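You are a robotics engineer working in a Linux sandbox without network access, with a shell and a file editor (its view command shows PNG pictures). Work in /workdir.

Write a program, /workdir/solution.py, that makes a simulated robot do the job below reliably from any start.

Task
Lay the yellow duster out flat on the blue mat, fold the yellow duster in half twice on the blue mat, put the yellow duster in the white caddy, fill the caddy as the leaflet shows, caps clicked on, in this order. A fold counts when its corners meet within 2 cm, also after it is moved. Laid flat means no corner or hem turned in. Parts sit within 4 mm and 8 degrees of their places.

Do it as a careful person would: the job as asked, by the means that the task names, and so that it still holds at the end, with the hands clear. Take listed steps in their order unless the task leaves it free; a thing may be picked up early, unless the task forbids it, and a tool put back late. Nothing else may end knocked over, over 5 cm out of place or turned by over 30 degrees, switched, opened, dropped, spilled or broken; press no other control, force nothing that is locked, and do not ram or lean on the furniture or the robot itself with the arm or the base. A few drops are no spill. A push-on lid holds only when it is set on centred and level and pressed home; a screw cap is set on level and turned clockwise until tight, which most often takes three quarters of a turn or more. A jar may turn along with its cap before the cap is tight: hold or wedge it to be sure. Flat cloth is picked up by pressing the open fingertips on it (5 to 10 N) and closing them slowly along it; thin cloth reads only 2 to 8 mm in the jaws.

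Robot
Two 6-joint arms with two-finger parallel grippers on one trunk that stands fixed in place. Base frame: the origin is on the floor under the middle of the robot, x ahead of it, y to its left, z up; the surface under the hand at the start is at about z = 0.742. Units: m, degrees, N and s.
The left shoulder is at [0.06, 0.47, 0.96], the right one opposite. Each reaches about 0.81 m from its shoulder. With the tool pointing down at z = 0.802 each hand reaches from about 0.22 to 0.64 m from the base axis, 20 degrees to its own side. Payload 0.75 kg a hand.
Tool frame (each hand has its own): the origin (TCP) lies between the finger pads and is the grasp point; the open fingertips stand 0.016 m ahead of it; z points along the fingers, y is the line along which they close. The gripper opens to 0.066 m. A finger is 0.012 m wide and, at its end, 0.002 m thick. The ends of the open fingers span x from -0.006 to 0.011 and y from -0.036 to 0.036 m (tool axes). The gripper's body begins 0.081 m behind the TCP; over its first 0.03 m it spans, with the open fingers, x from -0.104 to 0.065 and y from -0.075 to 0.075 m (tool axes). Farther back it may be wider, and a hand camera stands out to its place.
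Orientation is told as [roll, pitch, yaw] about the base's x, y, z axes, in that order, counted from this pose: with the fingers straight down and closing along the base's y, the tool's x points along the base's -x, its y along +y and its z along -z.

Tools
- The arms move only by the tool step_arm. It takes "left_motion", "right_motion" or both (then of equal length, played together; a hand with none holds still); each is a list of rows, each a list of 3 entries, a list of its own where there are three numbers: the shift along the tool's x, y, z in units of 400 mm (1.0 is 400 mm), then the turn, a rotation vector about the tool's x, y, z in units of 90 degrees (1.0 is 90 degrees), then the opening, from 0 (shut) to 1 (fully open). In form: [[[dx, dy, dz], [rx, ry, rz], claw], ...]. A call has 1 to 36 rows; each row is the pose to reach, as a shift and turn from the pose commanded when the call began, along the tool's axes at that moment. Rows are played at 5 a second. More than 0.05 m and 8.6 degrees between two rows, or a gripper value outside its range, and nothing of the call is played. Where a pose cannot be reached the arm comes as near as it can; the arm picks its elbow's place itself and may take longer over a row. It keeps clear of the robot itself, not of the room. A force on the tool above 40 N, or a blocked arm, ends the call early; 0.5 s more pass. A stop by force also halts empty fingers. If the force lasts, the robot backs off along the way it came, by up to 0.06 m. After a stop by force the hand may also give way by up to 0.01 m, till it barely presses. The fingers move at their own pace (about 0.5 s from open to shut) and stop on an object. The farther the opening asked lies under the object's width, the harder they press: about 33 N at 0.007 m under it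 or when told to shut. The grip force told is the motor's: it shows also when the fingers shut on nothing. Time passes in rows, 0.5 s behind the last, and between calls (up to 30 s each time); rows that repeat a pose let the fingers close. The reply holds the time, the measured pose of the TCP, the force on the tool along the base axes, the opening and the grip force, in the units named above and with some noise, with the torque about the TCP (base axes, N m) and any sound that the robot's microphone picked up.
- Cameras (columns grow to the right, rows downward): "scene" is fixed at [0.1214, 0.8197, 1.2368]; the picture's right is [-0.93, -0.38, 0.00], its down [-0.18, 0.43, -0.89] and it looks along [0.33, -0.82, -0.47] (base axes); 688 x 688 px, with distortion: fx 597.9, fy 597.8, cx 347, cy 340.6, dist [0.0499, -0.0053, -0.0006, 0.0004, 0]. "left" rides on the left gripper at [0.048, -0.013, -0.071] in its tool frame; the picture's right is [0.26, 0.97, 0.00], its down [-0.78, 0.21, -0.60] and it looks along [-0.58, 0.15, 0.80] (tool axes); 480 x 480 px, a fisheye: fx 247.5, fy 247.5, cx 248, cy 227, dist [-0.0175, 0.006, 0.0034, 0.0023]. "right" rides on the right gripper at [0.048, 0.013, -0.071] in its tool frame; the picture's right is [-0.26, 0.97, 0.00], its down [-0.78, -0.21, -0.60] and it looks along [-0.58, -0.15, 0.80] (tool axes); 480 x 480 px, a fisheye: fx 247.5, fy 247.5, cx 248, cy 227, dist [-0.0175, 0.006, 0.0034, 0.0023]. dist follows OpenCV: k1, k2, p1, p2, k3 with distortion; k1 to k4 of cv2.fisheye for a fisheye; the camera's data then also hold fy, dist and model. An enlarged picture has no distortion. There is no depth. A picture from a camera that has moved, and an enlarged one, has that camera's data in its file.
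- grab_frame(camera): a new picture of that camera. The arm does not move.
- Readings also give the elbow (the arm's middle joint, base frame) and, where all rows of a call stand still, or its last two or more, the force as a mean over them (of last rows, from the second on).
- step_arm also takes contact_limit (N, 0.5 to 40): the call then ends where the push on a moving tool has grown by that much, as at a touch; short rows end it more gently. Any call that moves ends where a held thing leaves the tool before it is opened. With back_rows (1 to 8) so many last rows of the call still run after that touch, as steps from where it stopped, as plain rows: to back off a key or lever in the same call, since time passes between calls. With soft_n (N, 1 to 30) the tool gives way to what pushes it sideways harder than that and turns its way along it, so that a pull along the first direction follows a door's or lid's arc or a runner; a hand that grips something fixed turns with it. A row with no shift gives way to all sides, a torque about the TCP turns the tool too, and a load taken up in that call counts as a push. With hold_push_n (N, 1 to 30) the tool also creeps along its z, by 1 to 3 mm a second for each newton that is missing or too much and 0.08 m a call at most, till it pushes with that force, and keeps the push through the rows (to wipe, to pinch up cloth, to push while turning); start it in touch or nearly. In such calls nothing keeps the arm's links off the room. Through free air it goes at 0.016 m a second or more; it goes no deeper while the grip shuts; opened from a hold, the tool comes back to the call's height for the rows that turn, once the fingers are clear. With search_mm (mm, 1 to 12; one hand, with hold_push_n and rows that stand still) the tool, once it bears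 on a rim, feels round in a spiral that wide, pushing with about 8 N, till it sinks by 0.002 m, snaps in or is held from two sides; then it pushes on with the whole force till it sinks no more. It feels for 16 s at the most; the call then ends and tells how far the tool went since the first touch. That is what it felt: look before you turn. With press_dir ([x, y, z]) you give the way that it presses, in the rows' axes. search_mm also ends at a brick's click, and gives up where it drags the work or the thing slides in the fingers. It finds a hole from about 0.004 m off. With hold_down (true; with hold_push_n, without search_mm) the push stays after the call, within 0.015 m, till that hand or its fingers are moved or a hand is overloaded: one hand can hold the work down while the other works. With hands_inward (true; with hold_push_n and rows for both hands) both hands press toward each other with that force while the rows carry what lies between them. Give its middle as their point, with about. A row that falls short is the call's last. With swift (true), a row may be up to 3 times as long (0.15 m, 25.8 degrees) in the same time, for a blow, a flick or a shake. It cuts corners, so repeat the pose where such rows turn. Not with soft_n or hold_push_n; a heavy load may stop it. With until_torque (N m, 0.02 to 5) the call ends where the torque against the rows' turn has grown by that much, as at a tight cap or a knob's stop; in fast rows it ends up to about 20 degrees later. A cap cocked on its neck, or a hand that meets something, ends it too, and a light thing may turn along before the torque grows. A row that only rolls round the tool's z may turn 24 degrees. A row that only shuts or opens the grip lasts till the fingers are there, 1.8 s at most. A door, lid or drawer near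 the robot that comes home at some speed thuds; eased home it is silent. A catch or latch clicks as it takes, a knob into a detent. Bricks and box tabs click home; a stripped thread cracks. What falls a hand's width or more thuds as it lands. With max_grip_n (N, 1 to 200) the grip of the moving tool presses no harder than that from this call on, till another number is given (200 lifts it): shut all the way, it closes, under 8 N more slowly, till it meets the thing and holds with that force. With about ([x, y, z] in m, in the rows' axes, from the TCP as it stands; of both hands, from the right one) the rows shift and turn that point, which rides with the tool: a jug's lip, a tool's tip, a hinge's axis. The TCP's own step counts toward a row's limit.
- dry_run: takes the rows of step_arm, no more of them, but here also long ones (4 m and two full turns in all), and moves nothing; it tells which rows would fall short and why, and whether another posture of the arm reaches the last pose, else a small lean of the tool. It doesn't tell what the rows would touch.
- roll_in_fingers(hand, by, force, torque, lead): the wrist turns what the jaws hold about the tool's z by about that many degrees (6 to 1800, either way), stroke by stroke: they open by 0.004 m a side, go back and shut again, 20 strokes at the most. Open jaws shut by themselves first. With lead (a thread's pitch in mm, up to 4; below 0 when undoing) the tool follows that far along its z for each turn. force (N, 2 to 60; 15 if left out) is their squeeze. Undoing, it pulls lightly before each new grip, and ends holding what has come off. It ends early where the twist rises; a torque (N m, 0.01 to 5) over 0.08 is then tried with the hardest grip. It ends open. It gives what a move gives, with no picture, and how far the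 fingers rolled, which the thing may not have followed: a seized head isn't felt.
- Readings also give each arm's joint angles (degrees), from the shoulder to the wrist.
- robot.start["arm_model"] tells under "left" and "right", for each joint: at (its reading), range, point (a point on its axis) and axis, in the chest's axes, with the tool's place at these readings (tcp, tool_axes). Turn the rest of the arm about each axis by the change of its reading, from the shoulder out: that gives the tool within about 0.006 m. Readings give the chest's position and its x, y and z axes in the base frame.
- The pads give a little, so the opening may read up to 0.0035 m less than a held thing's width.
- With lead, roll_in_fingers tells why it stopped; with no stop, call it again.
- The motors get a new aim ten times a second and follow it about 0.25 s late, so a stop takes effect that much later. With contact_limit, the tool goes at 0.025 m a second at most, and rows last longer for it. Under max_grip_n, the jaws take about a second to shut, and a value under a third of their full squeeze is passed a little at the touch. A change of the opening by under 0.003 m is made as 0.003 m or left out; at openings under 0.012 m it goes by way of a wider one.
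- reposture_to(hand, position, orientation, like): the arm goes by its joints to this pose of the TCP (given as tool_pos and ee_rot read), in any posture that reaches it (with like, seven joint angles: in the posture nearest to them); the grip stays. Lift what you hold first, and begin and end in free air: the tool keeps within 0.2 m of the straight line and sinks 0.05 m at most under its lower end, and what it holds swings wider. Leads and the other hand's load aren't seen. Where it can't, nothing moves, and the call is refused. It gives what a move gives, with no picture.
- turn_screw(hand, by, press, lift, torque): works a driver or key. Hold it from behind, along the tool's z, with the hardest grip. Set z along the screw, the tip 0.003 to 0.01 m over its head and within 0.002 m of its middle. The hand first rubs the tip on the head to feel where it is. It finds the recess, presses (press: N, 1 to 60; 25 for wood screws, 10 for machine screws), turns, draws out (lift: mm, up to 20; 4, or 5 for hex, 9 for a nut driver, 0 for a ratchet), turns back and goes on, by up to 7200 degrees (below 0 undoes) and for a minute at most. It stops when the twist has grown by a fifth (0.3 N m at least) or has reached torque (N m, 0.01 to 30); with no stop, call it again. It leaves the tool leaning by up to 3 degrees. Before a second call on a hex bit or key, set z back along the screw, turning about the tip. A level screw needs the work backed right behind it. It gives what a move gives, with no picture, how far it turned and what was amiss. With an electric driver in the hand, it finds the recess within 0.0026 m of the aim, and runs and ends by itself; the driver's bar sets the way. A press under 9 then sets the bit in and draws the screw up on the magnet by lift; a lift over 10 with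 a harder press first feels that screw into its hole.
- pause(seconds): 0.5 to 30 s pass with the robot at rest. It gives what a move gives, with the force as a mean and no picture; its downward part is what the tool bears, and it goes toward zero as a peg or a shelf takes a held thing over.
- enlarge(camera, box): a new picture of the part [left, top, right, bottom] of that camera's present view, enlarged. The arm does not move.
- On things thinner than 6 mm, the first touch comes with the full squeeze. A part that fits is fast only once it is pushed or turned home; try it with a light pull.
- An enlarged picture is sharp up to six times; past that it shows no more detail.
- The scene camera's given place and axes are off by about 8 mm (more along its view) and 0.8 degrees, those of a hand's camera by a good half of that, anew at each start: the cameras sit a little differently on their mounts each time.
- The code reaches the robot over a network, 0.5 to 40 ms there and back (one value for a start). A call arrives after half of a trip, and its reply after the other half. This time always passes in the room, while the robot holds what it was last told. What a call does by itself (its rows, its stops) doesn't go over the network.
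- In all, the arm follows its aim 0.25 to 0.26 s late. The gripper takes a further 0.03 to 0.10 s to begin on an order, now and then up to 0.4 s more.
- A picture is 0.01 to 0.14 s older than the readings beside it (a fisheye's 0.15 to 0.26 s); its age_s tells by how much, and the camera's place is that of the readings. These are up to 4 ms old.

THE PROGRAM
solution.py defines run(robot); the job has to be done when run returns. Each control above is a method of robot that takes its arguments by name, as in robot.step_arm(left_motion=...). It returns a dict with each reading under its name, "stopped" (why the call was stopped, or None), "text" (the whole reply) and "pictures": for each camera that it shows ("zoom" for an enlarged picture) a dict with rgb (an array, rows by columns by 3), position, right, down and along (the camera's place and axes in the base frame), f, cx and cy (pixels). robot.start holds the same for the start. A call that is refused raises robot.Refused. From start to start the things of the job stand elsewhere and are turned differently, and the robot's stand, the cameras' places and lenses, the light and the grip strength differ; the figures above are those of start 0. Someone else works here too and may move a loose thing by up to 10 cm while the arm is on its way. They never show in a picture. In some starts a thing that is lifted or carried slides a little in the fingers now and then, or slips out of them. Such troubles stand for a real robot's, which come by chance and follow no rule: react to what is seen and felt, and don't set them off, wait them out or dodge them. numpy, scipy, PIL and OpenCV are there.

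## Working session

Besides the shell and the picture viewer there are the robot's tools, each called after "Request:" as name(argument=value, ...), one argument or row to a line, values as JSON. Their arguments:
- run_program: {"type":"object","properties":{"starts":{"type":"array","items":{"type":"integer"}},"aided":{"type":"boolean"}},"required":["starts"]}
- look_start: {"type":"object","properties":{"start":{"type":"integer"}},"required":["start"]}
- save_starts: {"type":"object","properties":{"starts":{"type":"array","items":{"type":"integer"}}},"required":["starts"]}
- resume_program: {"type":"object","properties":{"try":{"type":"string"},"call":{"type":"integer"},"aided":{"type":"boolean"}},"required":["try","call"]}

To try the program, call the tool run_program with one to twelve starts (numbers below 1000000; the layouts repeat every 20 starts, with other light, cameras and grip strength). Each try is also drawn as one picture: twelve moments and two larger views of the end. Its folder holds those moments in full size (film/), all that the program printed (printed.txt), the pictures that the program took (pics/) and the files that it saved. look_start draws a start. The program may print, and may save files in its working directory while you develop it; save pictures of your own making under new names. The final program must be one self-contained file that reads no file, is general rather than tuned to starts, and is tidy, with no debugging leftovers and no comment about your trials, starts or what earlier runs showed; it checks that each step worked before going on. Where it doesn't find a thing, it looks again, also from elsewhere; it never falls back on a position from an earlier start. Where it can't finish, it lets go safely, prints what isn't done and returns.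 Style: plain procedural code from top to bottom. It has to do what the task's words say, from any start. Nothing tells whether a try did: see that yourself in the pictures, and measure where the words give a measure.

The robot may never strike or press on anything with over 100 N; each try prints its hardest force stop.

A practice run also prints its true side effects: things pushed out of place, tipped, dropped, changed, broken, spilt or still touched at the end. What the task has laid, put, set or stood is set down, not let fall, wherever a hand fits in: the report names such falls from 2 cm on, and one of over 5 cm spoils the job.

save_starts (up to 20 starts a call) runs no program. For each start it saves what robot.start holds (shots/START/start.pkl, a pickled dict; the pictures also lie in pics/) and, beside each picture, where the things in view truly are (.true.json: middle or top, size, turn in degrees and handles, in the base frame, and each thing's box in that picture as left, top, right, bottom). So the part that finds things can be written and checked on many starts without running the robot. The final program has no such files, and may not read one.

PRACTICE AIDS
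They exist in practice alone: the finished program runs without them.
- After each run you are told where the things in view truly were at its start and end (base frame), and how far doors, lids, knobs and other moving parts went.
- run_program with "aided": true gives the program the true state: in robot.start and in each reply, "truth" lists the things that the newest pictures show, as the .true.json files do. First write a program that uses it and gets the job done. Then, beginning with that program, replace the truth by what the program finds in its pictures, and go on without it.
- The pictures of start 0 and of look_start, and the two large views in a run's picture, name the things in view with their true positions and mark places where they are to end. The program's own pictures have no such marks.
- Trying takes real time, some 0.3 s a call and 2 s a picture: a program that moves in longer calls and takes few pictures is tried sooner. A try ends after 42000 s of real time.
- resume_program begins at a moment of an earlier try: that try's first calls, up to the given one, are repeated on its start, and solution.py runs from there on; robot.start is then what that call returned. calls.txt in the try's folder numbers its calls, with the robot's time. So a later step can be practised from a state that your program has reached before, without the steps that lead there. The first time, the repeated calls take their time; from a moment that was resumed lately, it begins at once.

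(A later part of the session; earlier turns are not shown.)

```bash
cd /workdir; cat src/g_clothsee.py src/h_clothdo.py src/i_unfold.py src/j_fold.py
```

```text
# ---------------------------------------------------------------- seeing the duster

SIDE_LENGTH = 0.30
CELL = 0.0015
PLAN = np.stack([*np.meshgrid(np.arange(0.15, 0.87, CELL), np.arange(-0.6, 0.68, CELL), indexing="ij")], -1)


def cloth_mask(view):
    h, s, v = hsv(view)
    sure = tidy((h > 40) & (h < 62) & (s > 0.5) & (v > 25), 2)
    return tidy((h > 38) & (h < 90) & (s > 0.25) & grow(sure, 8))


def bare_mask(view):
    """Where the mat, the table or the caddy is seen."""
    h, s, v = hsv(view)
    return ((h > 150) & (h < 250) & (s > 0.15) & (v > 50) & ((h > 196) | (s < 0.4))) | ((s < 0.3) & (v > 100))


def footprint(views, heights):
    """The cells of the plan over which, at one of the heights, some camera sees the duster and none sees past it."""
    masks = [(cloth_mask(view), bare_mask(view)) for view in views]
    found = np.zeros(PLAN.shape[:2], bool)
    for z in heights:
        points = np.dstack([PLAN, np.full(PLAN.shape[:2], MAT_Z + z)])
        seen, past = np.zeros_like(found), np.zeros_like(found)
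        for view, (cloth, bare) in zip(views, masks):
            pixels = project(view, points)
            seen |= sample(cloth.astype(np.float32), pixels) > 0.5
            past |= sample((bare & ~cloth).astype(np.float32), pixels) > 0.5
        found |= seen & ~past
    labels, count = ndimage.label(tidy(found, 2))
    sizes = np.bincount(labels.ravel())[1:]
    return ndimage.binary_fill_holes(labels == 1 + sizes.argmax()) if count and sizes.max() * CELL ** 2 > 0.004 else None


def outline_of(cells, spacing=0.002):
    """Evenly spaced points round a footprint, anticlockwise."""
    contour = max(cv2.findContours(cells.astype(np.uint8), cv2.RETR_EXTERNAL, cv2.CHAIN_APPROX_NONE)[0], key=len)[:, 0]
    points = ndimage.gaussian_filter1d(PLAN[contour[:, 1], contour[:, 0]], 1.0, axis=0, mode="wrap")
    if cv2.contourArea(points.astype(np.float32), True) < 0:
        points = points[::-1]
    points = np.vstack([points, points[:1]])
    along = np.r_[0, np.cumsum(norm(np.diff(points, axis=0)))]
    marks = np.arange(0, along[-1], spacing)
    return np.c_[np.interp(marks, along, points[:, 0]), np.interp(marks, along, points[:, 1])]


def cross(a, b):
    return a[..., 0] * b[..., 1] - a[..., 1] * b[..., 0]


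def inner_angles(outline, span):
    ahead, behind = np.roll(outline, -span, 0) - outline, np.roll(outline, span, 0) - outline
    return np.degrees(np.arctan2(cross(ahead, behind), (ahead * behind).sum(1))) % 360


def straight_run(points):
    """How far a string of points goes on straight from its first."""
    for count in range(8, len(points), 2):
        if np.abs(cross(points[:count] - points[0], unit(points[count] - points[0]))).max() > 0.003 + 0.00004 * count:
            break
    return norm(points[count] - points[0])


def outline_tips(outline):
    """The outline's convex vertices: place, inward direction, angle, bluntness and the lengths of their sides."""
    angles = inner_angles(outline, 10)
    found = []
    for i in np.flatnonzero((angles < 140) & (angles == ndimage.minimum_filter1d(angles, 21, mode="wrap"))):
        ahead = np.roll(outline, -i, 0)
        behind = np.roll(ahead[::-1], 1, 0)
        a, b = unit(ahead[13] - ahead[3]), unit(behind[13] - behind[3])
        angle = np.degrees(np.arctan2(cross(a, b), a @ b))
        meeting = ahead[3] + a * cross(behind[3] - ahead[3], b) / (cross(a, b) + 1e-9)
        found.append(dict(at=outline[i], inward=unit(unit(ahead[12] - ahead[0]) + unit(behind[12] - behind[0])), angle=angle,
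                          blunt=min(norm(outline - meeting).min(), 0.03), index=i,
                          sides=(straight_run(ahead[:180]), straight_run(behind[:180]))))
    return found


def survey_pose(hand, centre, height=1.13):
    heading = bearing(hand, centre)
    out = min(0.46, norm(centre[:2] - S["shoulder"][hand][:2]) - 0.13)
    return at_height(S["shoulder"][hand][:2] + out * direction(heading), height), facing(heading, 8), JAW


def box_round(centre, half, top=MAT_Z):
    return np.array([[centre[0] + a * half, centre[1] + b * half, z] for a in (-1, 0, 1) for b in (-1, 0, 1) for z in (MAT_Z, top)])


def quad_of(outline):
    """The four corners of a roughly rectangular outline, anticlockwise, and those of the least rectangle round it."""
    box = cv2.boxPoints(cv2.minAreaRect((outline * 1000).astype(np.float32))).astype(float) / 1000
    box = box if cross(box[1] - box[0], box[2] - box[1]) > 0 else box[::-1]
    outward = unit(box - np.roll(box, 1, 0)) + unit(box - np.roll(box, -1, 0))
    return outline[(outline @ outward.T).argmax(0)], box


def describe_cloth(views, heights=(0.002, 0.012, 0.024)):
    cells = footprint(views, heights)
    if cells is None:
        return None
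    outline = outline_of(cells)
    corners, box = quad_of(outline)
    return dict(views=views, cells=cells, outline=outline, tips=outline_tips(outline), centre=PLAN[cells].mean(0),
                area=cells.sum() * CELL ** 2, corners=corners, box=box)


def survey(centre, half=0.25):
    """Look down on the duster with all three cameras."""
    travel({hand: survey_pose(hand, centre) for hand in HANDS}, hold=1)
    views = [look(camera, box_round(centre, half)) for camera in HANDS]
    look("scene", box_round(centre, half))  #DBG
    return describe_cloth(views)


# ---------------------------------------------------------------- handling the duster

V = dict(grip=None, turn=0, short=0.0)  #DBG


def tips_at(xy, z, R, opening):
    return tcp_for(at_height(xy, z), R), R, opening


def yaw_of(R):
    """The heading of a tool, apart from its lean."""
    axis = np.cross(R[:, 2], -UP)
    upright = rotvec(unit(axis) * np.arccos(np.clip(-R[2, 2], -1, 1))) @ R
    return angle_of(-upright[:, 0])


def pinch_options(hand, xy, ridge, opening, strict=1.0, wish=None):
    """Poses for a pinch at xy whose ridge runs about along a heading, as (cost, pose), the cheapest first."""
    options, room = [], obstacles()
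    toward = bearing(hand, xy)
    for off in np.arange(-90, 270, 15):
        heading = toward + wrap(ridge + off - toward)
        least = least_tilt(hand, [at_height(xy, MAT_Z + 0.01), at_height(xy, MAT_Z + 0.06)], heading, margin=0.006)
        for tilt in [] if least is None else sorted({least, max(least, 20), max(least, 35)}):
            goal = tips_at(xy, MAT_Z + 0.0055 * np.sin(np.radians(tilt)) - 0.001, facing(heading, tilt), opening)
            clear = min(gap(hand_balls(*raised(goal, z)), room) for z in (0, 0.04))
            if clear > 0.004:
                cost = strict * (wrap(off, 180) / 25) ** 2 + (tilt / 45) ** 2 + max(0, 1 - clear / 0.02)
                options.append((cost + (wrap(heading - (toward if wish is None else wish)) / 90) ** 2, goal))
    return sorted(options, key=lambda option: option[0])


def corner_options(hand, at, inward, opening=0.04, strict=1.0, wish=None):
    """The fingers straddle the corner and fold it along its bisector, from which it springs flat again."""
    return pinch_options(hand, at + (opening / 2 + 0.002) * inward, angle_of(inward), opening, strict, wish)


def pair_poses(options):
    """The cheapest pair of a left and a right option that keeps the arms apart, as (cost, poses), or None."""
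    balls = {hand: [arm_balls(hand, *goal) for _, goal in options[hand][:25]] for hand in HANDS}
    pairs = sorted((options["left"][i][0] + options["right"][j][0], i, j)
                   for i in range(len(balls["left"])) for j in range(len(balls["right"])))
    for cost, i, j in pairs:
        if gap(balls["left"][i], balls["right"][j]) > 0.02:
            return cost, {"left": options["left"][i][1], "right": options["right"][j][1]}
    return None


def pinch(goals):
    """Press the fingertips down and draw them together. Tells whether every hand has cloth."""
    hands = list(goals)
    travel({h: [raised(goal, 0.05), raised(goal, 0.02), raised(goal, 0.011)] for h, goal in goals.items()})
    settle(hands, 0.002, 1)
    f0 = {h: S['reply'][h + '_force'][2] for h in hands}  #DBG
    if not move({h: raised(goal, -6 * give(h, *goal[:2])) for h, goal in goals.items()}, step=0.008):
        f1 = {h: S['reply'][h + '_force'][2] for h in hands}; t0 = S['reply']['t']  #DBG
        if set_jaws({h: 0.0 for h in hands}, hold=1, **({'max_grip_n': V['grip']} if V['grip'] else {})):
            set_jaws({h: 0.0 for h in hands}, hold=1)
        dbg('pinched', round(S['reply']['t'] - t0, 1), *[(h[0], round(f1[h] - f0[h], 1), width(h)) for h in hands])  #DBG
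    move({h: (goal[0] + 0.025 * UP,) for h, goal in goals.items()}, step=0.02)
    dbg('lifted', *[(h[0], width(h), S['reply'][h + '_grip_force']) for h in hands])  #DBG
    return all(has_cloth(h) for h in hands)


def has_cloth(hand):
    return 0.0006 < width(hand) < 0.02


def let_go(hands, opening=0.045):
    """Open the fingers and lift them off."""
    set_jaws({h: opening for h in hands})
    move({h: (S["aim"][h][0] - 0.02 * S["aim"][h][1][:, 2] + 0.035 * UP,) for h in hands}, step=0.03)


def holding(hand, xy, height, yaw, least=10):
    """A pose with the shut fingertips at xy, so high over the mat, leaning outward as far as the reach asks."""
    toward = bearing(hand, xy)
    goal = None
    for tilt in np.arange(least, 66, 2.5):
        trial = tips_at(xy, MAT_Z + height, facing(toward, tilt, np.clip(wrap(yaw - toward), -150, 150)), 0.0)
        body = hand_balls(trial[0], trial[1], 0.045)
        if goal is not None and (body[:, 2] - body[:, 3])[body[:, 3] > 0.02].min() < MAT_Z + 0.006:
            break
        goal = trial
        if reachable(hand, goal[0], goal[1], 0.008):
            break
    p = pulled_in(hand, goal[0], goal[1], 0)
    if norm(p - goal[0]) > 0.004: dbg('short', hand, np.round(xy, 3), round(height, 3), norm(p - goal[0]).round(3))  #DBG
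    return p, goal[1], 0.0


def carry(ways, step=0.04, **options):
    """Take the fingertips through waypoints (xy, height, yaw), leaning the hands apart as far as needed."""
    for least in (10, 20, 30, 40):
        poses = {hand: [holding(hand, *point, least) for point in way] for hand, way in ways.items()}
        if way_gap(poses) > 0.02:
            break
    if least > 10: dbg('lean', least, way_gap(poses).round(3))  #DBG
    return move(poses, step=step, **options)


def grip_of(hand):
    """Where the fingertips are meant to be, and the tool's heading."""
    p, R, _ = S["aim"][hand]
    return (p + R @ TIP)[:2], yaw_of(R)


def line_ways(marks):
    """Waypoints for two hands that hold a line; a mark is its middle, height, heading (right to left) and length."""
    (left, left_yaw), (right, right_yaw) = grip_of("left"), grip_of("right")
    first = angle_of(left - right)
    return {hand: [(np.asarray(middle) + SIDE[hand] * span / 2 * direction(heading), height, yaw + wrap(heading - first))
                   for middle, height, heading, span in marks] for hand, yaw in zip(HANDS, (left_yaw, right_yaw))}


def hang_up(middle, height, heading, slack=0.0):
    """Lift the held line, turn it and take it to a place."""
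    left, right = grip_of("left")[0], grip_of("right")[0]
    start, first = (left + right) / 2, angle_of(left - right)
    return carry(line_ways([(start + t * (middle - start), h * height, first + t * wrap(heading - first), norm(left - right) - slack)
                            for t, h in ((0, 0.4), (0.15, 0.75), (0.4, 1), (0.7, 1), (1, 1))]))


def held_span():
    return norm(grip_of("left")[0] - grip_of("right")[0])


def work_centre():
    """Where the middle of the flat duster is to lie: on the mat, and in reach of both hands."""
    slack = MAT_HALF - SIDE_LENGTH / 2 - 0.02
    return S["mat"][:2] + np.clip([0.45, 0.0] - S["mat"][:2], -slack, slack)


def drag_out(hand):
    """Let the duster hang from one hand, then draw it down along the mat's diagonal."""
    side, centre = SIDE[hand], work_centre()
    start = np.array([max(centre[0] - 0.17, S["mat"][0] - 0.2), centre[1] - side * 0.16])
    for reach in np.arange(0.16, 0.0, -0.02):
        end = centre + [0.15, side * reach]
        if room_gap(holding(hand, end, 0.02, bearing(hand, end))) > 0.03:
            break
    here, yaw = grip_of(hand)
    other = {OTHER[hand]: [rest_pose(OTHER[hand])] * 3}
    move({hand: [holding(hand, here, h, yaw + t * wrap(bearing(hand, here) - yaw), 35 * t) for h, t in ((0.15, 0.2), (0.3, 0.6), (0.5, 1))], **other})
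    move({hand: holding(hand, start, 0.44, bearing(hand, start), 35)}, hold=2)
    points = [(start + t * (end - start), h) for t, h in ((0.4, 0.24), (0.85, 0.05), (1, 0.022))]
    carry({hand: [(xy, h, bearing(hand, xy)) for xy, h in points]})
    let_go([hand])


def stretch(most):
    """Draw the hands apart till the duster is taut between them. Returns their distance then."""
    def apart(by, **options):
        return move({h: (S["aim"][h][0] + [0, SIDE[h] * by / 2, 0],) for h in HANDS}, **options)

    apart(0.016, step=0.004)
    if most > held_span() and apart(most - held_span(), step=0.005, contact_limit=5):
        dbg('taut', held_span(), *[(width(h), S['reply'][h + '_force']) for h in HANDS])  #DBG
        for hand in HANDS:
            find_track(hand)
        return held_span() - 0.006
    return held_span()


def lay_down(start, end, height, span, turn=0):
    """Draw the hanging duster down from start to end, the held line across the way."""
    left, right = grip_of("left")[0], grip_of("right")[0]
    heading = angle_of(left - right)
    marks = [(start + t * (end - start), max(0.022, h * height), heading, span) for t, h in ((0.05, 0.88), (0.45, 0.46), (0.86, 0.11), (1, 0))]
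    ways = line_ways(marks)
    carry({hand: [(xy, h, yaw - SIDE[hand] * turn * t) for (xy, h, yaw), t in zip(way, (0.2, 0.7, 1, 1))] for hand, way in ways.items()}, step=0.035)
    dbg('laid', *[(width(h), (miss(h) * 1000).round(1)) for h in HANDS])  #DBG
    let_go(HANDS)


def spread_away(span=None):
    """Lift the duster by two points and lay it down away from the robot."""
    centre = work_centre()
    near = np.array([max(0.27, centre[0] - 0.21), centre[1]])
    hang_up(near, 0.33, 90, 0.02 if span is None else 0)
    lay_down(near, centre + [0.15, 0], 0.33, span or stretch(0.41), V['turn'] if span else 0)


def spread_toward(span):
    """Lift the duster by its near corners and lay it down toward the robot."""
    centre = work_centre()
    far = np.array([min(centre[0] + 0.21, 0.69), centre[1]])
    hang_up(far, 0.32, 90)
    lay_down(far, centre - [SIDE_LENGTH / 2 - 0.016, 0], 0.32, span)


# ---------------------------------------------------------------- laying the duster out


def best_single(cloth, hands):
    """The hand and pose with which to take the duster by its likeliest corner, or None."""
    choices = []
    for tip in cloth["tips"]:
        for hand in hands:
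            for cost, goal in corner_options(hand, tip["at"], tip["inward"], strict=0.3)[:1]:
                choices.append((tip["corner"] - 0.05 * cost, hand, goal))
    return max(choices, key=lambda choice: choice[0])[1:] if choices else None


def best_pair(cloth):
    """Poses with which to take the duster by the two tips that promise to open it best, and the tips; or None."""
    pairs = []
    for left in cloth["tips"]:
        for right in cloth["tips"]:
            line = left["at"] - right["at"]
            if norm(line) > 0.15 and abs(wrap(angle_of(line) - 90)) < 110:
                pairs.append((promise(cloth, left, right), wrap(angle_of(line) - 90), left, right))
    best = None
    for worth, skew, left, right in sorted(pairs, key=lambda pair: -pair[0]):
        if best is not None and worth < best[0]:
            break
        found = pair_poses({h: corner_options(h, tip["at"], tip["inward"], strict=0.1 + 0.9 * (tip["blunt"] < 0.004), wish=skew - SIDE[h] * 35)
                            for h, tip in zip(HANDS, (left, right))})
        if found and (best is None or worth - 0.02 * found[0] > best[0]):
            best = worth - 0.02 * found[0], found[1], (left, right)
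    return best and best[1:]


def look_at_heap(centre):
    views = [look("scene", box_round(centre, 0.2, 0.82))]
    for shift in ([0.06, 0.05], [0.0, -0.12]):
        p = at_height(centre + shift, 1.02)
        travel({"left": (p, facing(bearing("left", p)), JAW)}, hold=1)
        views.insert(0, look("left", box_round(centre, 0.16)))
    return describe_cloth(views)


# ---------------------------------------------------------------- folding the duster and putting it away


def by_nearness(corners):
    """Near left, near right, far left and far right corner."""
    turns = [np.roll(corners, -i, 0) for i in range(4)]
    near_left, near_right, far_right, far_left = max(turns, key=lambda c: unit(c[2] + c[3] - c[0] - c[1])[0])
    return {"left": near_left, "right": near_right}, {"left": far_left, "right": far_right}


def near_corner_poses(cloth, opening):
    near, far = by_nearness(cloth["corners"])
    inward = {h: unit(unit(far[h] - near[h]) + unit(near[OTHER[h]] - near[h])) for h in HANDS}
    found = pair_poses({h: corner_options(h, near[h], inward[h], opening) for h in HANDS})
    return found and found[1]


def first_fold(cloth):
    """Lift the duster by the middles of its sides, so that it falls in half, and lay it down lengthwise."""
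    near, far = by_nearness(cloth["corners"])
    middles = {h: (near[h] + far[h]) / 2 for h in HANDS}
    across = unit(middles["left"] - middles["right"])
    outer = "right" if S["mat"][0] < 0.54 or S["mat"][1] < 0.05 else "left"
    side = SIDE[outer]
    found = pair_poses({h: pinch_options(h, middles[h] - SIDE[h] * 0.013 * across, angle_of(across), V['mid'], 20, side * 90) for h in HANDS})
    if not found or not pinch(found[1]):
        return False
    x = S["mat"][0] - MAT_HALF[0] + 0.015 + SIDE_LENGTH / 2
    end = np.array([x, S["mat"][1] + np.clip(side * 0.10 - S["mat"][1], 0.025 - MAT_HALF[1], MAT_HALF[1] - 0.025)])
    start = end - [max(0, x - 0.48), side * 0.19]
    span = held_span()
    hang_up(start, 0.17, 90 - side * 90)
    tcloth('hang')  #DBG
    lay_down(start, end, 0.17, span)
    return True


def second_fold(cloth):
    """Carry the strip's near corners over to its far ones."""
    near, far = by_nearness(cloth["corners"])
    goals = near_corner_poses(cloth, V['open2'])
    if not goals or not pinch(goals):
        return False
    ways = {}
    for hand in HANDS:
        start, yaw = grip_of(hand)
        along = unit(far[hand] - near[hand])
        inset = start - near[hand]
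        end = far[hand] + inset - 2 * (inset @ along) * along - V['short'] * along
        rise = 0.4 * norm(end - start)
        ways[hand] = [(start + t * (end - start), max(h * rise, 0.028), yaw - SIDE[hand] * V['turn'] * min(1, t / 0.8))
                      for t, h in ((0.12, 0.42), (0.32, 0.85), (0.5, 1), (0.68, 0.85), (0.88, 0.45), (1, 0))]
    carry(ways, step=0.03)
    dbg('folded', *[(width(h), (miss(h) * 1000).round(1)) for h in HANDS])  #DBG
    let_go(HANDS)
    return outer_stack(far)


def outer_stack(far):
    return far


def put_away(cloth, stack):
    """Take the folded duster by its four corners and lay it in the tray."""
    corners = cloth["corners"]
    at = corners[norm(corners - stack).argmin()]
    options = corner_options("right", at, unit(cloth["centre"] - at), 0.056)
    travel({"left": rest_pose("left")})
    if not options or not pinch({"right": options[0][1]}):
        return False
    here, yaw = grip_of("right")
    turn = wrap(S["caddy"][2] + 45 - angle_of(at - cloth["centre"]))
    start, end = caddy_point([[-0.08, -0.08], [0.052, 0.052]])
    carry({"right": [(here + 0.4 * (cloth["centre"] - here), 0.10, yaw), (cloth["centre"], 0.25, yaw), (start, 0.25, yaw + turn)]}, hold=2)
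    tcloth('over'); look('scene', box_round(start, 0.15, 1.0))  #DBG
    carry({"right": [(start + t * (end - start), h, yaw + turn) for t, h in ((0, 0.20), (0.15, 0.16), (0.6, 0.08), (1, 0.03))]}, step=0.025)
    let_go(["right"])
    return True
```

```bash
cd /workdir; cat dev/e6.py dev/devtools.py dev/mock.py build.py snaps.py
```

```text
def oracle(cloth):
    C=true_corners()
    for t in cloth['tips']:
        d=norm(C[:,:2]-t['at']); t['which']=d.argmin(); t['corner']=float(d.min()<0.022)*(1-8*d.min())+0.1*np.exp(-((t['angle']-80)/40)**2)
def promise(cloth,a,b):
    d=norm(a['at']-b['at']); k=(a['which']-b['which'])%4
    if min(a['corner'],b['corner'])>0.5 and k: return a['corner']*b['corner']*(0.5 if k==2 else 1)
    return (a['corner']+0.3)*(b['corner']+0.3)*min(d/0.3,1.2)*0.5
def marks(goals): return [g[0]+g[1]@TIP for g in goals.values()]
def gaps():
    C=true_corners(); return np.round([norm(C[i]-C[j])*1000 for i,j in ((0,1),(1,2),(2,3),(3,0),(0,2),(1,3))]).tolist()
def body(robot):
    k=start_no()//100
    V.update(grip=[None,25][k%2],turn=[0,45,90][k%3],short=[0.025,0.012,0.0][k%3],mid=[0.045,0.035][k//2%2],open2=0.05); toward=k>=6
    begin(robot); calibrate(); true_parts(); checkpoint('cal'); m=S['mat']; dbg(V,toward)
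    centre=m[:2]+[-0.135,0.34]
    for attempt in range(2):
        cloth=look_at_heap(centre); oracle(cloth)
        hand,goal=best_single(cloth,['left']); snap(cloth,marks({hand:goal}),'heap')
        if pinch({hand:goal}): break
        let_go([hand])
    drag_out(hand)
    flat=False
    for i in range(6):
        cloth=survey(work_centre()); oracle(cloth); checkpoint('s%d'%i); op=truth('yellow duster')['lies_open']
        dbg('area',round(cloth['area']/0.09,3),op,gaps())
        flat=op>0.96 and min(gaps())>0.285*1000
        if flat or i==5: break
        near=by_nearness(cloth['corners'])[0]
        clean=all(norm(true_corners()[:,:2]-c).min()<0.012 for c in near.values()) and abs(norm(near['left']-near['right'])-0.29)<0.025 and op>0.7
        goals=near_corner_poses(cloth,0.04) if clean else None
        if not goals: clean=False; goals=(best_pair(cloth) or [None])[0]
        snap(cloth,marks(goals) if goals else (),'final' if clean else 'pair')
        if goals is None:
            hand,goal=best_single(cloth,HANDS); travel({OTHER[hand]:rest_pose(OTHER[hand])}); pinch({hand:goal}); drag_out(hand); continue
        if not pinch(goals): let_go(HANDS); continue
        if not clean: spread_away()
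        elif toward: spread_toward(0.268)
        else: spread_away(0.268)
    snap(cloth,(),'flat' if flat else 'end')
    if not flat: return
    if not first_fold(cloth): let_go(HANDS); return
    cloth=survey(work_centre()); snap(cloth,(),'fold1'); dbg('FOLD1',gaps()); checkpoint('f1')
    far=second_fold(cloth)
    if not far: let_go(HANDS); return
    cloth=survey(work_centre()); snap(cloth,(),'fold2'); dbg('FOLD2',gaps()); checkpoint('f2')
    if not put_away(cloth,true_corners().mean(0)[:2]): return
    c=S['caddy'][:2]; travel({'right':survey_pose('right',c,1.05)},hold=1)
    snap(describe_cloth([look('right',box_round(c,0.2))]),(),'caddy'); dbg('CADDY',gaps())

# ================= development only =================
import os, pickle, time, json, traceback
np.set_printoptions(precision=4, suppress=True, linewidth=170)
DEV = dict(log=[], t0=time.time(), n=0)
def dbg(*a):
    with open('dbg.txt', 'a') as f:
        print('[%d %.0fs]' % (DEV['n'], S['reply']['t'] if 'reply' in S else 0), *a, file=f)
def start_no():
    return int(os.getcwd().split('start')[-1].split('_')[0])
class Spy:
    def __init__(s, robot): s.r = robot; s.start = robot.start; s.Refused = robot.Refused
    def __getattr__(s, name):
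        def call(**kw):
            r = getattr(s.r, name)(**kw)
            DEV['n'] += 1
            if r.get('truth'): DEV['truth'] = {**DEV.get('truth', {}), **{t['name'] + ('2' if t['name'] == 'white caddy' and 'centre' in t else ''): t for t in r['truth']}}
            e = {k: v for k, v in r.items() if k not in ('pictures',)}
            e.update(n=DEV['n'], wall=time.time() - DEV['t0'], call=name, kw=kw, aim=dict(S.get('aim', {})), command=dict(S.get('command', {})))
            DEV['log'].append(e)
            if r.get('stopped'): dbg('STOP', r['stopped'])
            for k in r:
                if 'sound' in k or 'heard' in k: dbg('SOUND', k, r[k])
            return r
        return call
def truth(name): return DEV['truth'][name]
_look = look
def look(camera, around=None):
    v = _look(camera, around)
    v['n'] = DEV['n']
    DEV['log'][-1]['view'] = {k: x for k, x in v.items() if k != 'rgb'}
    DEV['log'][-1]['view']['_live'] = v if 'mat' not in S else None
    return v
def state(): return {k: v for k, v in S.items() if k != 'robot'}
def checkpoint(name):
    pickle.dump((DEV['n'], state()), open('ck_%s.pkl' % name, 'wb')); dbg('CHECKPOINT', name, DEV['n'])
def restore(robot, path):
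    n, st = pickle.load(open(path, 'rb')); S.clear(); S.update(st); S['robot'] = robot; DEV['n'] = n
def dev_run(robot, body):
    spy = Spy(robot)
    DEV['truth'] = {t['name'] + ('2' if t['name'] == 'white caddy' and 'centre' in t else ''): t for t in robot.start.get('truth') or []}
    try: body(spy)
    except Exception:
        dbg(traceback.format_exc()); print(traceback.format_exc()[-400:])
    finally:
        for e in DEV['log']:
            if 'view' in e:
                live = e['view'].pop('_live')
                if live is not None: e['view'].update(p=live['p'], R=live['R'])
        dbg('wall', round(time.time() - DEV['t0']))
        pickle.dump((DEV['log'], state()), open('log.pkl', 'wb'))
def to_mine(p):
    t = truth('blue mat')['top']; p = np.array(p, float)
    return (p - [t[0], t[1], 0]) @ turn_z(S['mat'][2]).T + [S['mat'][0], S['mat'][1], 0]
def true_corners(): return to_mine(truth('yellow duster')['own_corners'])
def tcloth(tag=''):
    d = truth('yellow duster'); dbg(tag, 'open', d['lies_open'], 'top', d['top_z'], true_corners().round(3).tolist())
def load_run(name):
    import glob
    d = glob.glob('/workdir/runs/' + name)[0]
    log, st = pickle.load(open(d + '/log.pkl', 'rb')); S.clear(); S.update(st)
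    files = [f for f in sorted(glob.glob(d + '/pics/*.png'), key=lambda f: int(os.path.basename(f).split('_')[0])) if not os.path.basename(f).startswith('000')]
    es = [e for e in log if 'view' in e]
    files = files[len(files) - len(es):] if len(files) > len(es) else files
    for e, f in zip(es, files): e['view']['file'] = f; e['view']['truth'] = e.get('truth')
    return log, [e['view'] for e in es]
def img(v):
    if 'rgb' not in v: v['rgb'] = cv2.imread(v['file'])[..., ::-1].copy()
    return v
def grid(ims, cols, out='/workdir/v/a.png'):
    h = max(i.shape[0] for i in ims); w = max(i.shape[1] for i in ims)
    ims = [np.pad(i, ((0, h - i.shape[0]), (0, w - i.shape[1]), (0, 0))) for i in ims]
    while len(ims) % cols: ims.append(ims[0] * 0)
    cv2.imwrite(out, np.vstack([np.hstack(ims[i:i + cols]) for i in range(0, len(ims), cols)])[..., ::-1])
def true_parts():
    for n, t in [('bottle', 'screen mist bottle'), ('tube', 'swab tube'), ('brush', 'lens brush'), ('blower', 'air blower'), ('bottle cap', 'bottle cap'), ('tube cap', 'tube cap')]:
        if t in DEV['truth']: S['parts'][n] = at_height(to_mine(truth(t)['centre']), 0.74)
    m = truth('blue mat')['top']; S['caddy'] = np.r_[to_mine([m[0] - .047, m[1] - .335, 0])[:2], S['mat'][2]]
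def plan_image(cloth, marks=(), half=0.25, n=330, centre=None):
    c = cloth['centre'] if centre is None else centre
    xs = c[0] + np.linspace(half, -half, n); ys = c[1] + np.linspace(half, -half, n)
    P = np.stack([*np.meshgrid(xs, ys, indexing='ij'), np.full((n, n), MAT_Z)], -1)
    ims = [sample(v['rgb'], project(v, P)) for v in cloth['views'][:2]]
    im = np.ascontiguousarray(np.where((ims[0].max(2) < 0.6 * ims[-1].max(2))[..., None], ims[-1], ims[0]))
    px = lambda p: (int(round((c[1] + half - p[1]) / (2 * half) * (n - 1))), int(round((c[0] + half - p[0]) / (2 * half) * (n - 1))))
    for p in cloth['outline'][::3]: cv2.circle(im, px(p), 0, (255, 0, 0), -1)
    for i, t in enumerate(cloth['tips']): cv2.putText(im, str(i), px(t['at'] - 0.015 * t['inward'] + [-.005, .005]), 0, 0.4, (255, 255, 255), 1)
    for p in cloth.get('true', []): cv2.circle(im, px(p), 4, (255, 0, 255) if p[2] > 0.752 else (0, 0, 0), 1)
    for p in marks: cv2.drawMarker(im, px(p), (0, 255, 0), cv2.MARKER_CROSS, 9, 2)
    return im
def snap(cloth, marks=(), tag=''):
    if 'yellow duster' in DEV.get('truth', {}) and DEV['log'][-1].get('truth') is not None:
        cloth['true'] = true_corners(); cloth['open'] = truth('yellow duster')['lies_open']
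    im = plan_image(cloth, marks)
    cv2.putText(im, '%d n%d %s open %s' % (start_no(), DEV['n'], tag, cloth.get('open')), (3, 12), 0, 0.42, (255, 255, 255), 1)
    cv2.imwrite('snap_%04d.png' % DEV['n'], im[..., ::-1])
    pickle.dump({**{k: x for k, x in cloth.items() if k not in ('views', 'cells')}, 'tag': tag, 'marks': marks,
                 'views': [v['n'] for v in cloth['views']]}, open('cloth_%04d.pkl' % DEV['n'], 'wb'))
# kinematic stand-in for checking code paths offline: python3 dev/mock.py
import sys; sys.path.insert(0,'/workdir/dev')
import sol
from sol import *
def mock(mat):
    log,vs=load_run('006_start4'); S['mat']=np.array([*mat,0.]); S['caddy']=S['mat']+[-.047,-.335,0]; S['parts']={}
    for h in HANDS: S['offset'][h]*=0
    def send(rows,**o):
        n=len(next(iter(rows.values()))); S['reply']['t']+=0.5+0.2*n
        for i in range(n):
            for h,r in rows.items():
                p,R,op=r[i]; q=inverse(h,p,R,S['joints'][h]); q=q+sag(h,q)-FRICTION*S['lead'][h]
                if np.abs(q-S['joints'][h]).max()>0.6: print('   JUMP',h,np.degrees(S['joints'][h]).round(),np.degrees(q).round())
                S['joints'][h]=q; S['command'][h]=(p,R); S['reply'][h+'_grip_width']=max(op,0.002)
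                if norm(forward(h,inverse(h,p,R))[0]-p)>0.002: print('   UNREACH',h,p)
            g=arms_gap(*[(*pose(h),width(h)) for h in HANDS]); S['ming']=min(S.get('ming',1),g)
    sol.send=send; sol.look=lambda *a:None; sol.tcloth=lambda *a:None
    sol.dbg=lambda *a: print('  ',*a) if a[0] in('short','lean') else None
def fake(corners):
    c=np.array(corners,float); return dict(corners=c,centre=c.mean(0))
def rect(c,a,b): return fake([c+[-a,b],c+[-a,-b],c+[a,-b],c+[a,b]])
def step(name,f,*a):
    travel({h:survey_pose(h,work_centre()) for h in HANDS}); t=S['reply']['t']; S['ming']=1
    r=f(*a); print(name,bool(r),'t %.1f gap %.3f'%(S['reply']['t']-t,S['ming']))
if __name__=='__main__':
  V.update(turn=45,mid=0.045,open2=0.05)
  for mat in [(.466,-.09),(.466,.11),(.516,.01),(.566,.11),(.566,-.04)]:
    mock(mat); print('MAT',mat); c=work_centre(); sq=rect(c,.15,.15)
    step('away',lambda:pinch(near_corner_poses(sq,.04)) and (spread_away(0.268) or 1))
    step('toward',lambda:pinch(near_corner_poses(sq,.04)) and (spread_toward(0.268) or 1))
    step('fold1',first_fold,sq); y=grip_of('left')[0][1]; s=np.sign(y); x=mat[0]-.218+.165
    step('fold2',second_fold,rect(np.array([x,y-s*.072]),.15,.072))
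    step('put',put_away,rect(np.array([x+.078,y-s*.072]),.072,.072),np.array([x+.15,y-s*.145]))
import sys, glob
# build.py [experiment.py]: concatenates src/*.py (+ devtools + experiment) into solution.py
code=''.join(open(f).read() for f in sorted(glob.glob('/workdir/src/*.py')))
lib=code+open('/workdir/dev/devtools.py').read()
open('/workdir/dev/sol.py','w').write(lib)
if len(sys.argv)>1: code=lib+'\n'+open(sys.argv[1]).read()+'\ndef run(robot):\n    dev_run(robot, body)\n'
else:
    import re
    code=re.sub(r'(?m)^.*#DBG\n','',code).rstrip()+'\n'
compile(code,'solution.py','exec')
open('/workdir/solution.py','w').write(code)
import sys,glob,cv2,numpy as np
# snaps.py RUNGLOB [size] [first] [last]: one row of plan snapshots for each start
ds=sorted(glob.glob('/workdir/runs/'+sys.argv[1]),key=lambda d:(d.split('/')[-1][:3],int(d.split('start')[-1].split('_')[0])))
n=int(sys.argv[2]) if len(sys.argv)>2 else 260
a=int(sys.argv[3]) if len(sys.argv)>3 else 0; b=int(sys.argv[4]) if len(sys.argv)>4 else 99
rows=[[cv2.resize(cv2.imread(f),(n,n),interpolation=cv2.INTER_AREA) for f in sorted(glob.glob(d+'/snap_*.png'))[a:b]] for d in ds]
rows=[r for r in rows if r]
w=max(len(r) for r in rows); k=max(1,1700//(w*n))
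rows=[np.hstack(r+[np.zeros((n,n,3),np.uint8)]*(w-len(r))) for r in rows]
while len(rows)%k: rows.append(rows[0]*0)
cv2.imwrite('/workdir/v/a.png',np.vstack([np.hstack(rows[i:i+k]) for i in range(0,len(rows),k)]))
```

View /workdir/start0/pics/000_scene.png

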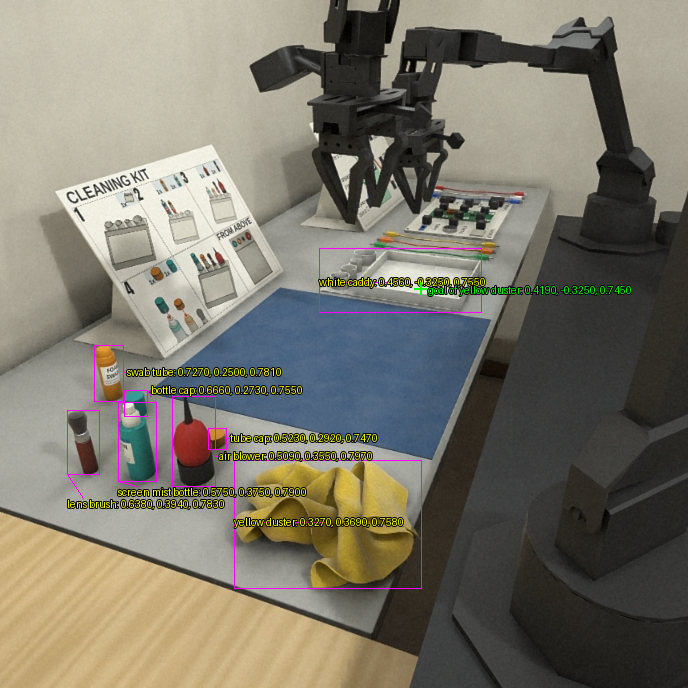

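```bash
cd /workdir; ls runs shots | head -60; cat shots/0/pics/*scene*.true.json 2>/dev/null | head -c 5000; ls shots/0 shots/0/pics
```

```text
runs:
002_start0
003_start0
003_start1
003_start4
003_start8
004_start0
004_start14
004_start3
005_start0
005_start2
005_start4
005_start9
006_start0
006_start1
006_start12
006_start4
006_start8
006_start9
007_start4
008_start4

shots:
0
1
10
11
12
13
14
15
16
17
18
19
2
3
4
5
6
7
8
9
{"time_s": 0.0, "things": [{"name": "yellow duster", "centre": [0.327, 0.369, 0.758], "corners": [[0.435, 0.328, 0.741], [0.406, 0.43, 0.759], [0.258, 0.451, 0.763], [0.257, 0.298, 0.748]], "top_z": 0.805, "own_corners": [[0.385, 0.414, 0.741], [0.435, 0.328, 0.741], [0.224, 0.361, 0.745], [0.305, 0.459, 0.746]], "lies_open": 0.26, "box": [234, 460, 421, 588]}, {"name": "blue mat", "top": [0.466, 0.01, 0.742], "size": [0.426, 0.436], "yaw": -90.0}, {"name": "white caddy", "top": [0.419, -0.325, 0.745], "size": [0.204, 0.204], "yaw": -90.0}, {"name": "screen mist bottle", "centre": [0.575, 0.375, 0.79], "size": [0.032, 0.032, 0.101], "yaw": 123.0, "tilt": 0, "foot_top_z": [0.74, 0.841], "box": [118, 402, 156, 481]}, {"name": "swab tube", "centre": [0.727, 0.25, 0.781], "size": [0.026, 0.026, 0.082], "yaw": -96.0, "tilt": 0, "foot_top_z": [0.74, 0.822], "box": [94, 345, 123, 401]}, {"name": "lens brush", "centre": [0.638, 0.394, 0.783], "size": [0.022, 0.022, 0.086], "yaw": -24.0, "tilt": 0, "foot_top_z": [0.74, 0.826], "box": [67, 410, 99, 474]}, {"name": "air blower", "centre": [0.509, 0.355, 0.797], "size": [0.044, 0.044, 0.115], "yaw": -179.0, "tilt": 0, "foot_top_z": [0.74, 0.855], "box": [172, 396, 215, 486]}, {"name": "bottle cap", "centre": [0.666, 0.273, 0.755], "size": [0.027, 0.027, 0.03], "yaw": -170.0, "tilt": 0, "foot_top_z": [0.74, 0.769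], "box": [124, 390, 147, 416]}, {"name": "tube cap", "centre": [0.523, 0.292, 0.747], "size": [0.027, 0.027, 0.015], "yaw": -34.0, "tilt": 0, "foot_top_z": [0.74, 0.755], "box": [208, 428, 226, 449]}, {"name": "white caddy", "centre": [0.456, -0.325, 0.755], "size": [0.216, 0.29, 0.03], "yaw": -90.0, "tilt": 0, "foot_top_z": [0.74, 0.77], "box": [319, 248, 481, 312]}]}shots/0:
pics
start.pkl

shots/0/pics:
000_left.json
000_left.png
000_left.true.json
000_right.json
000_right.png
000_right.true.json
000_scene.json
000_scene.png
000_scene.true.json
```

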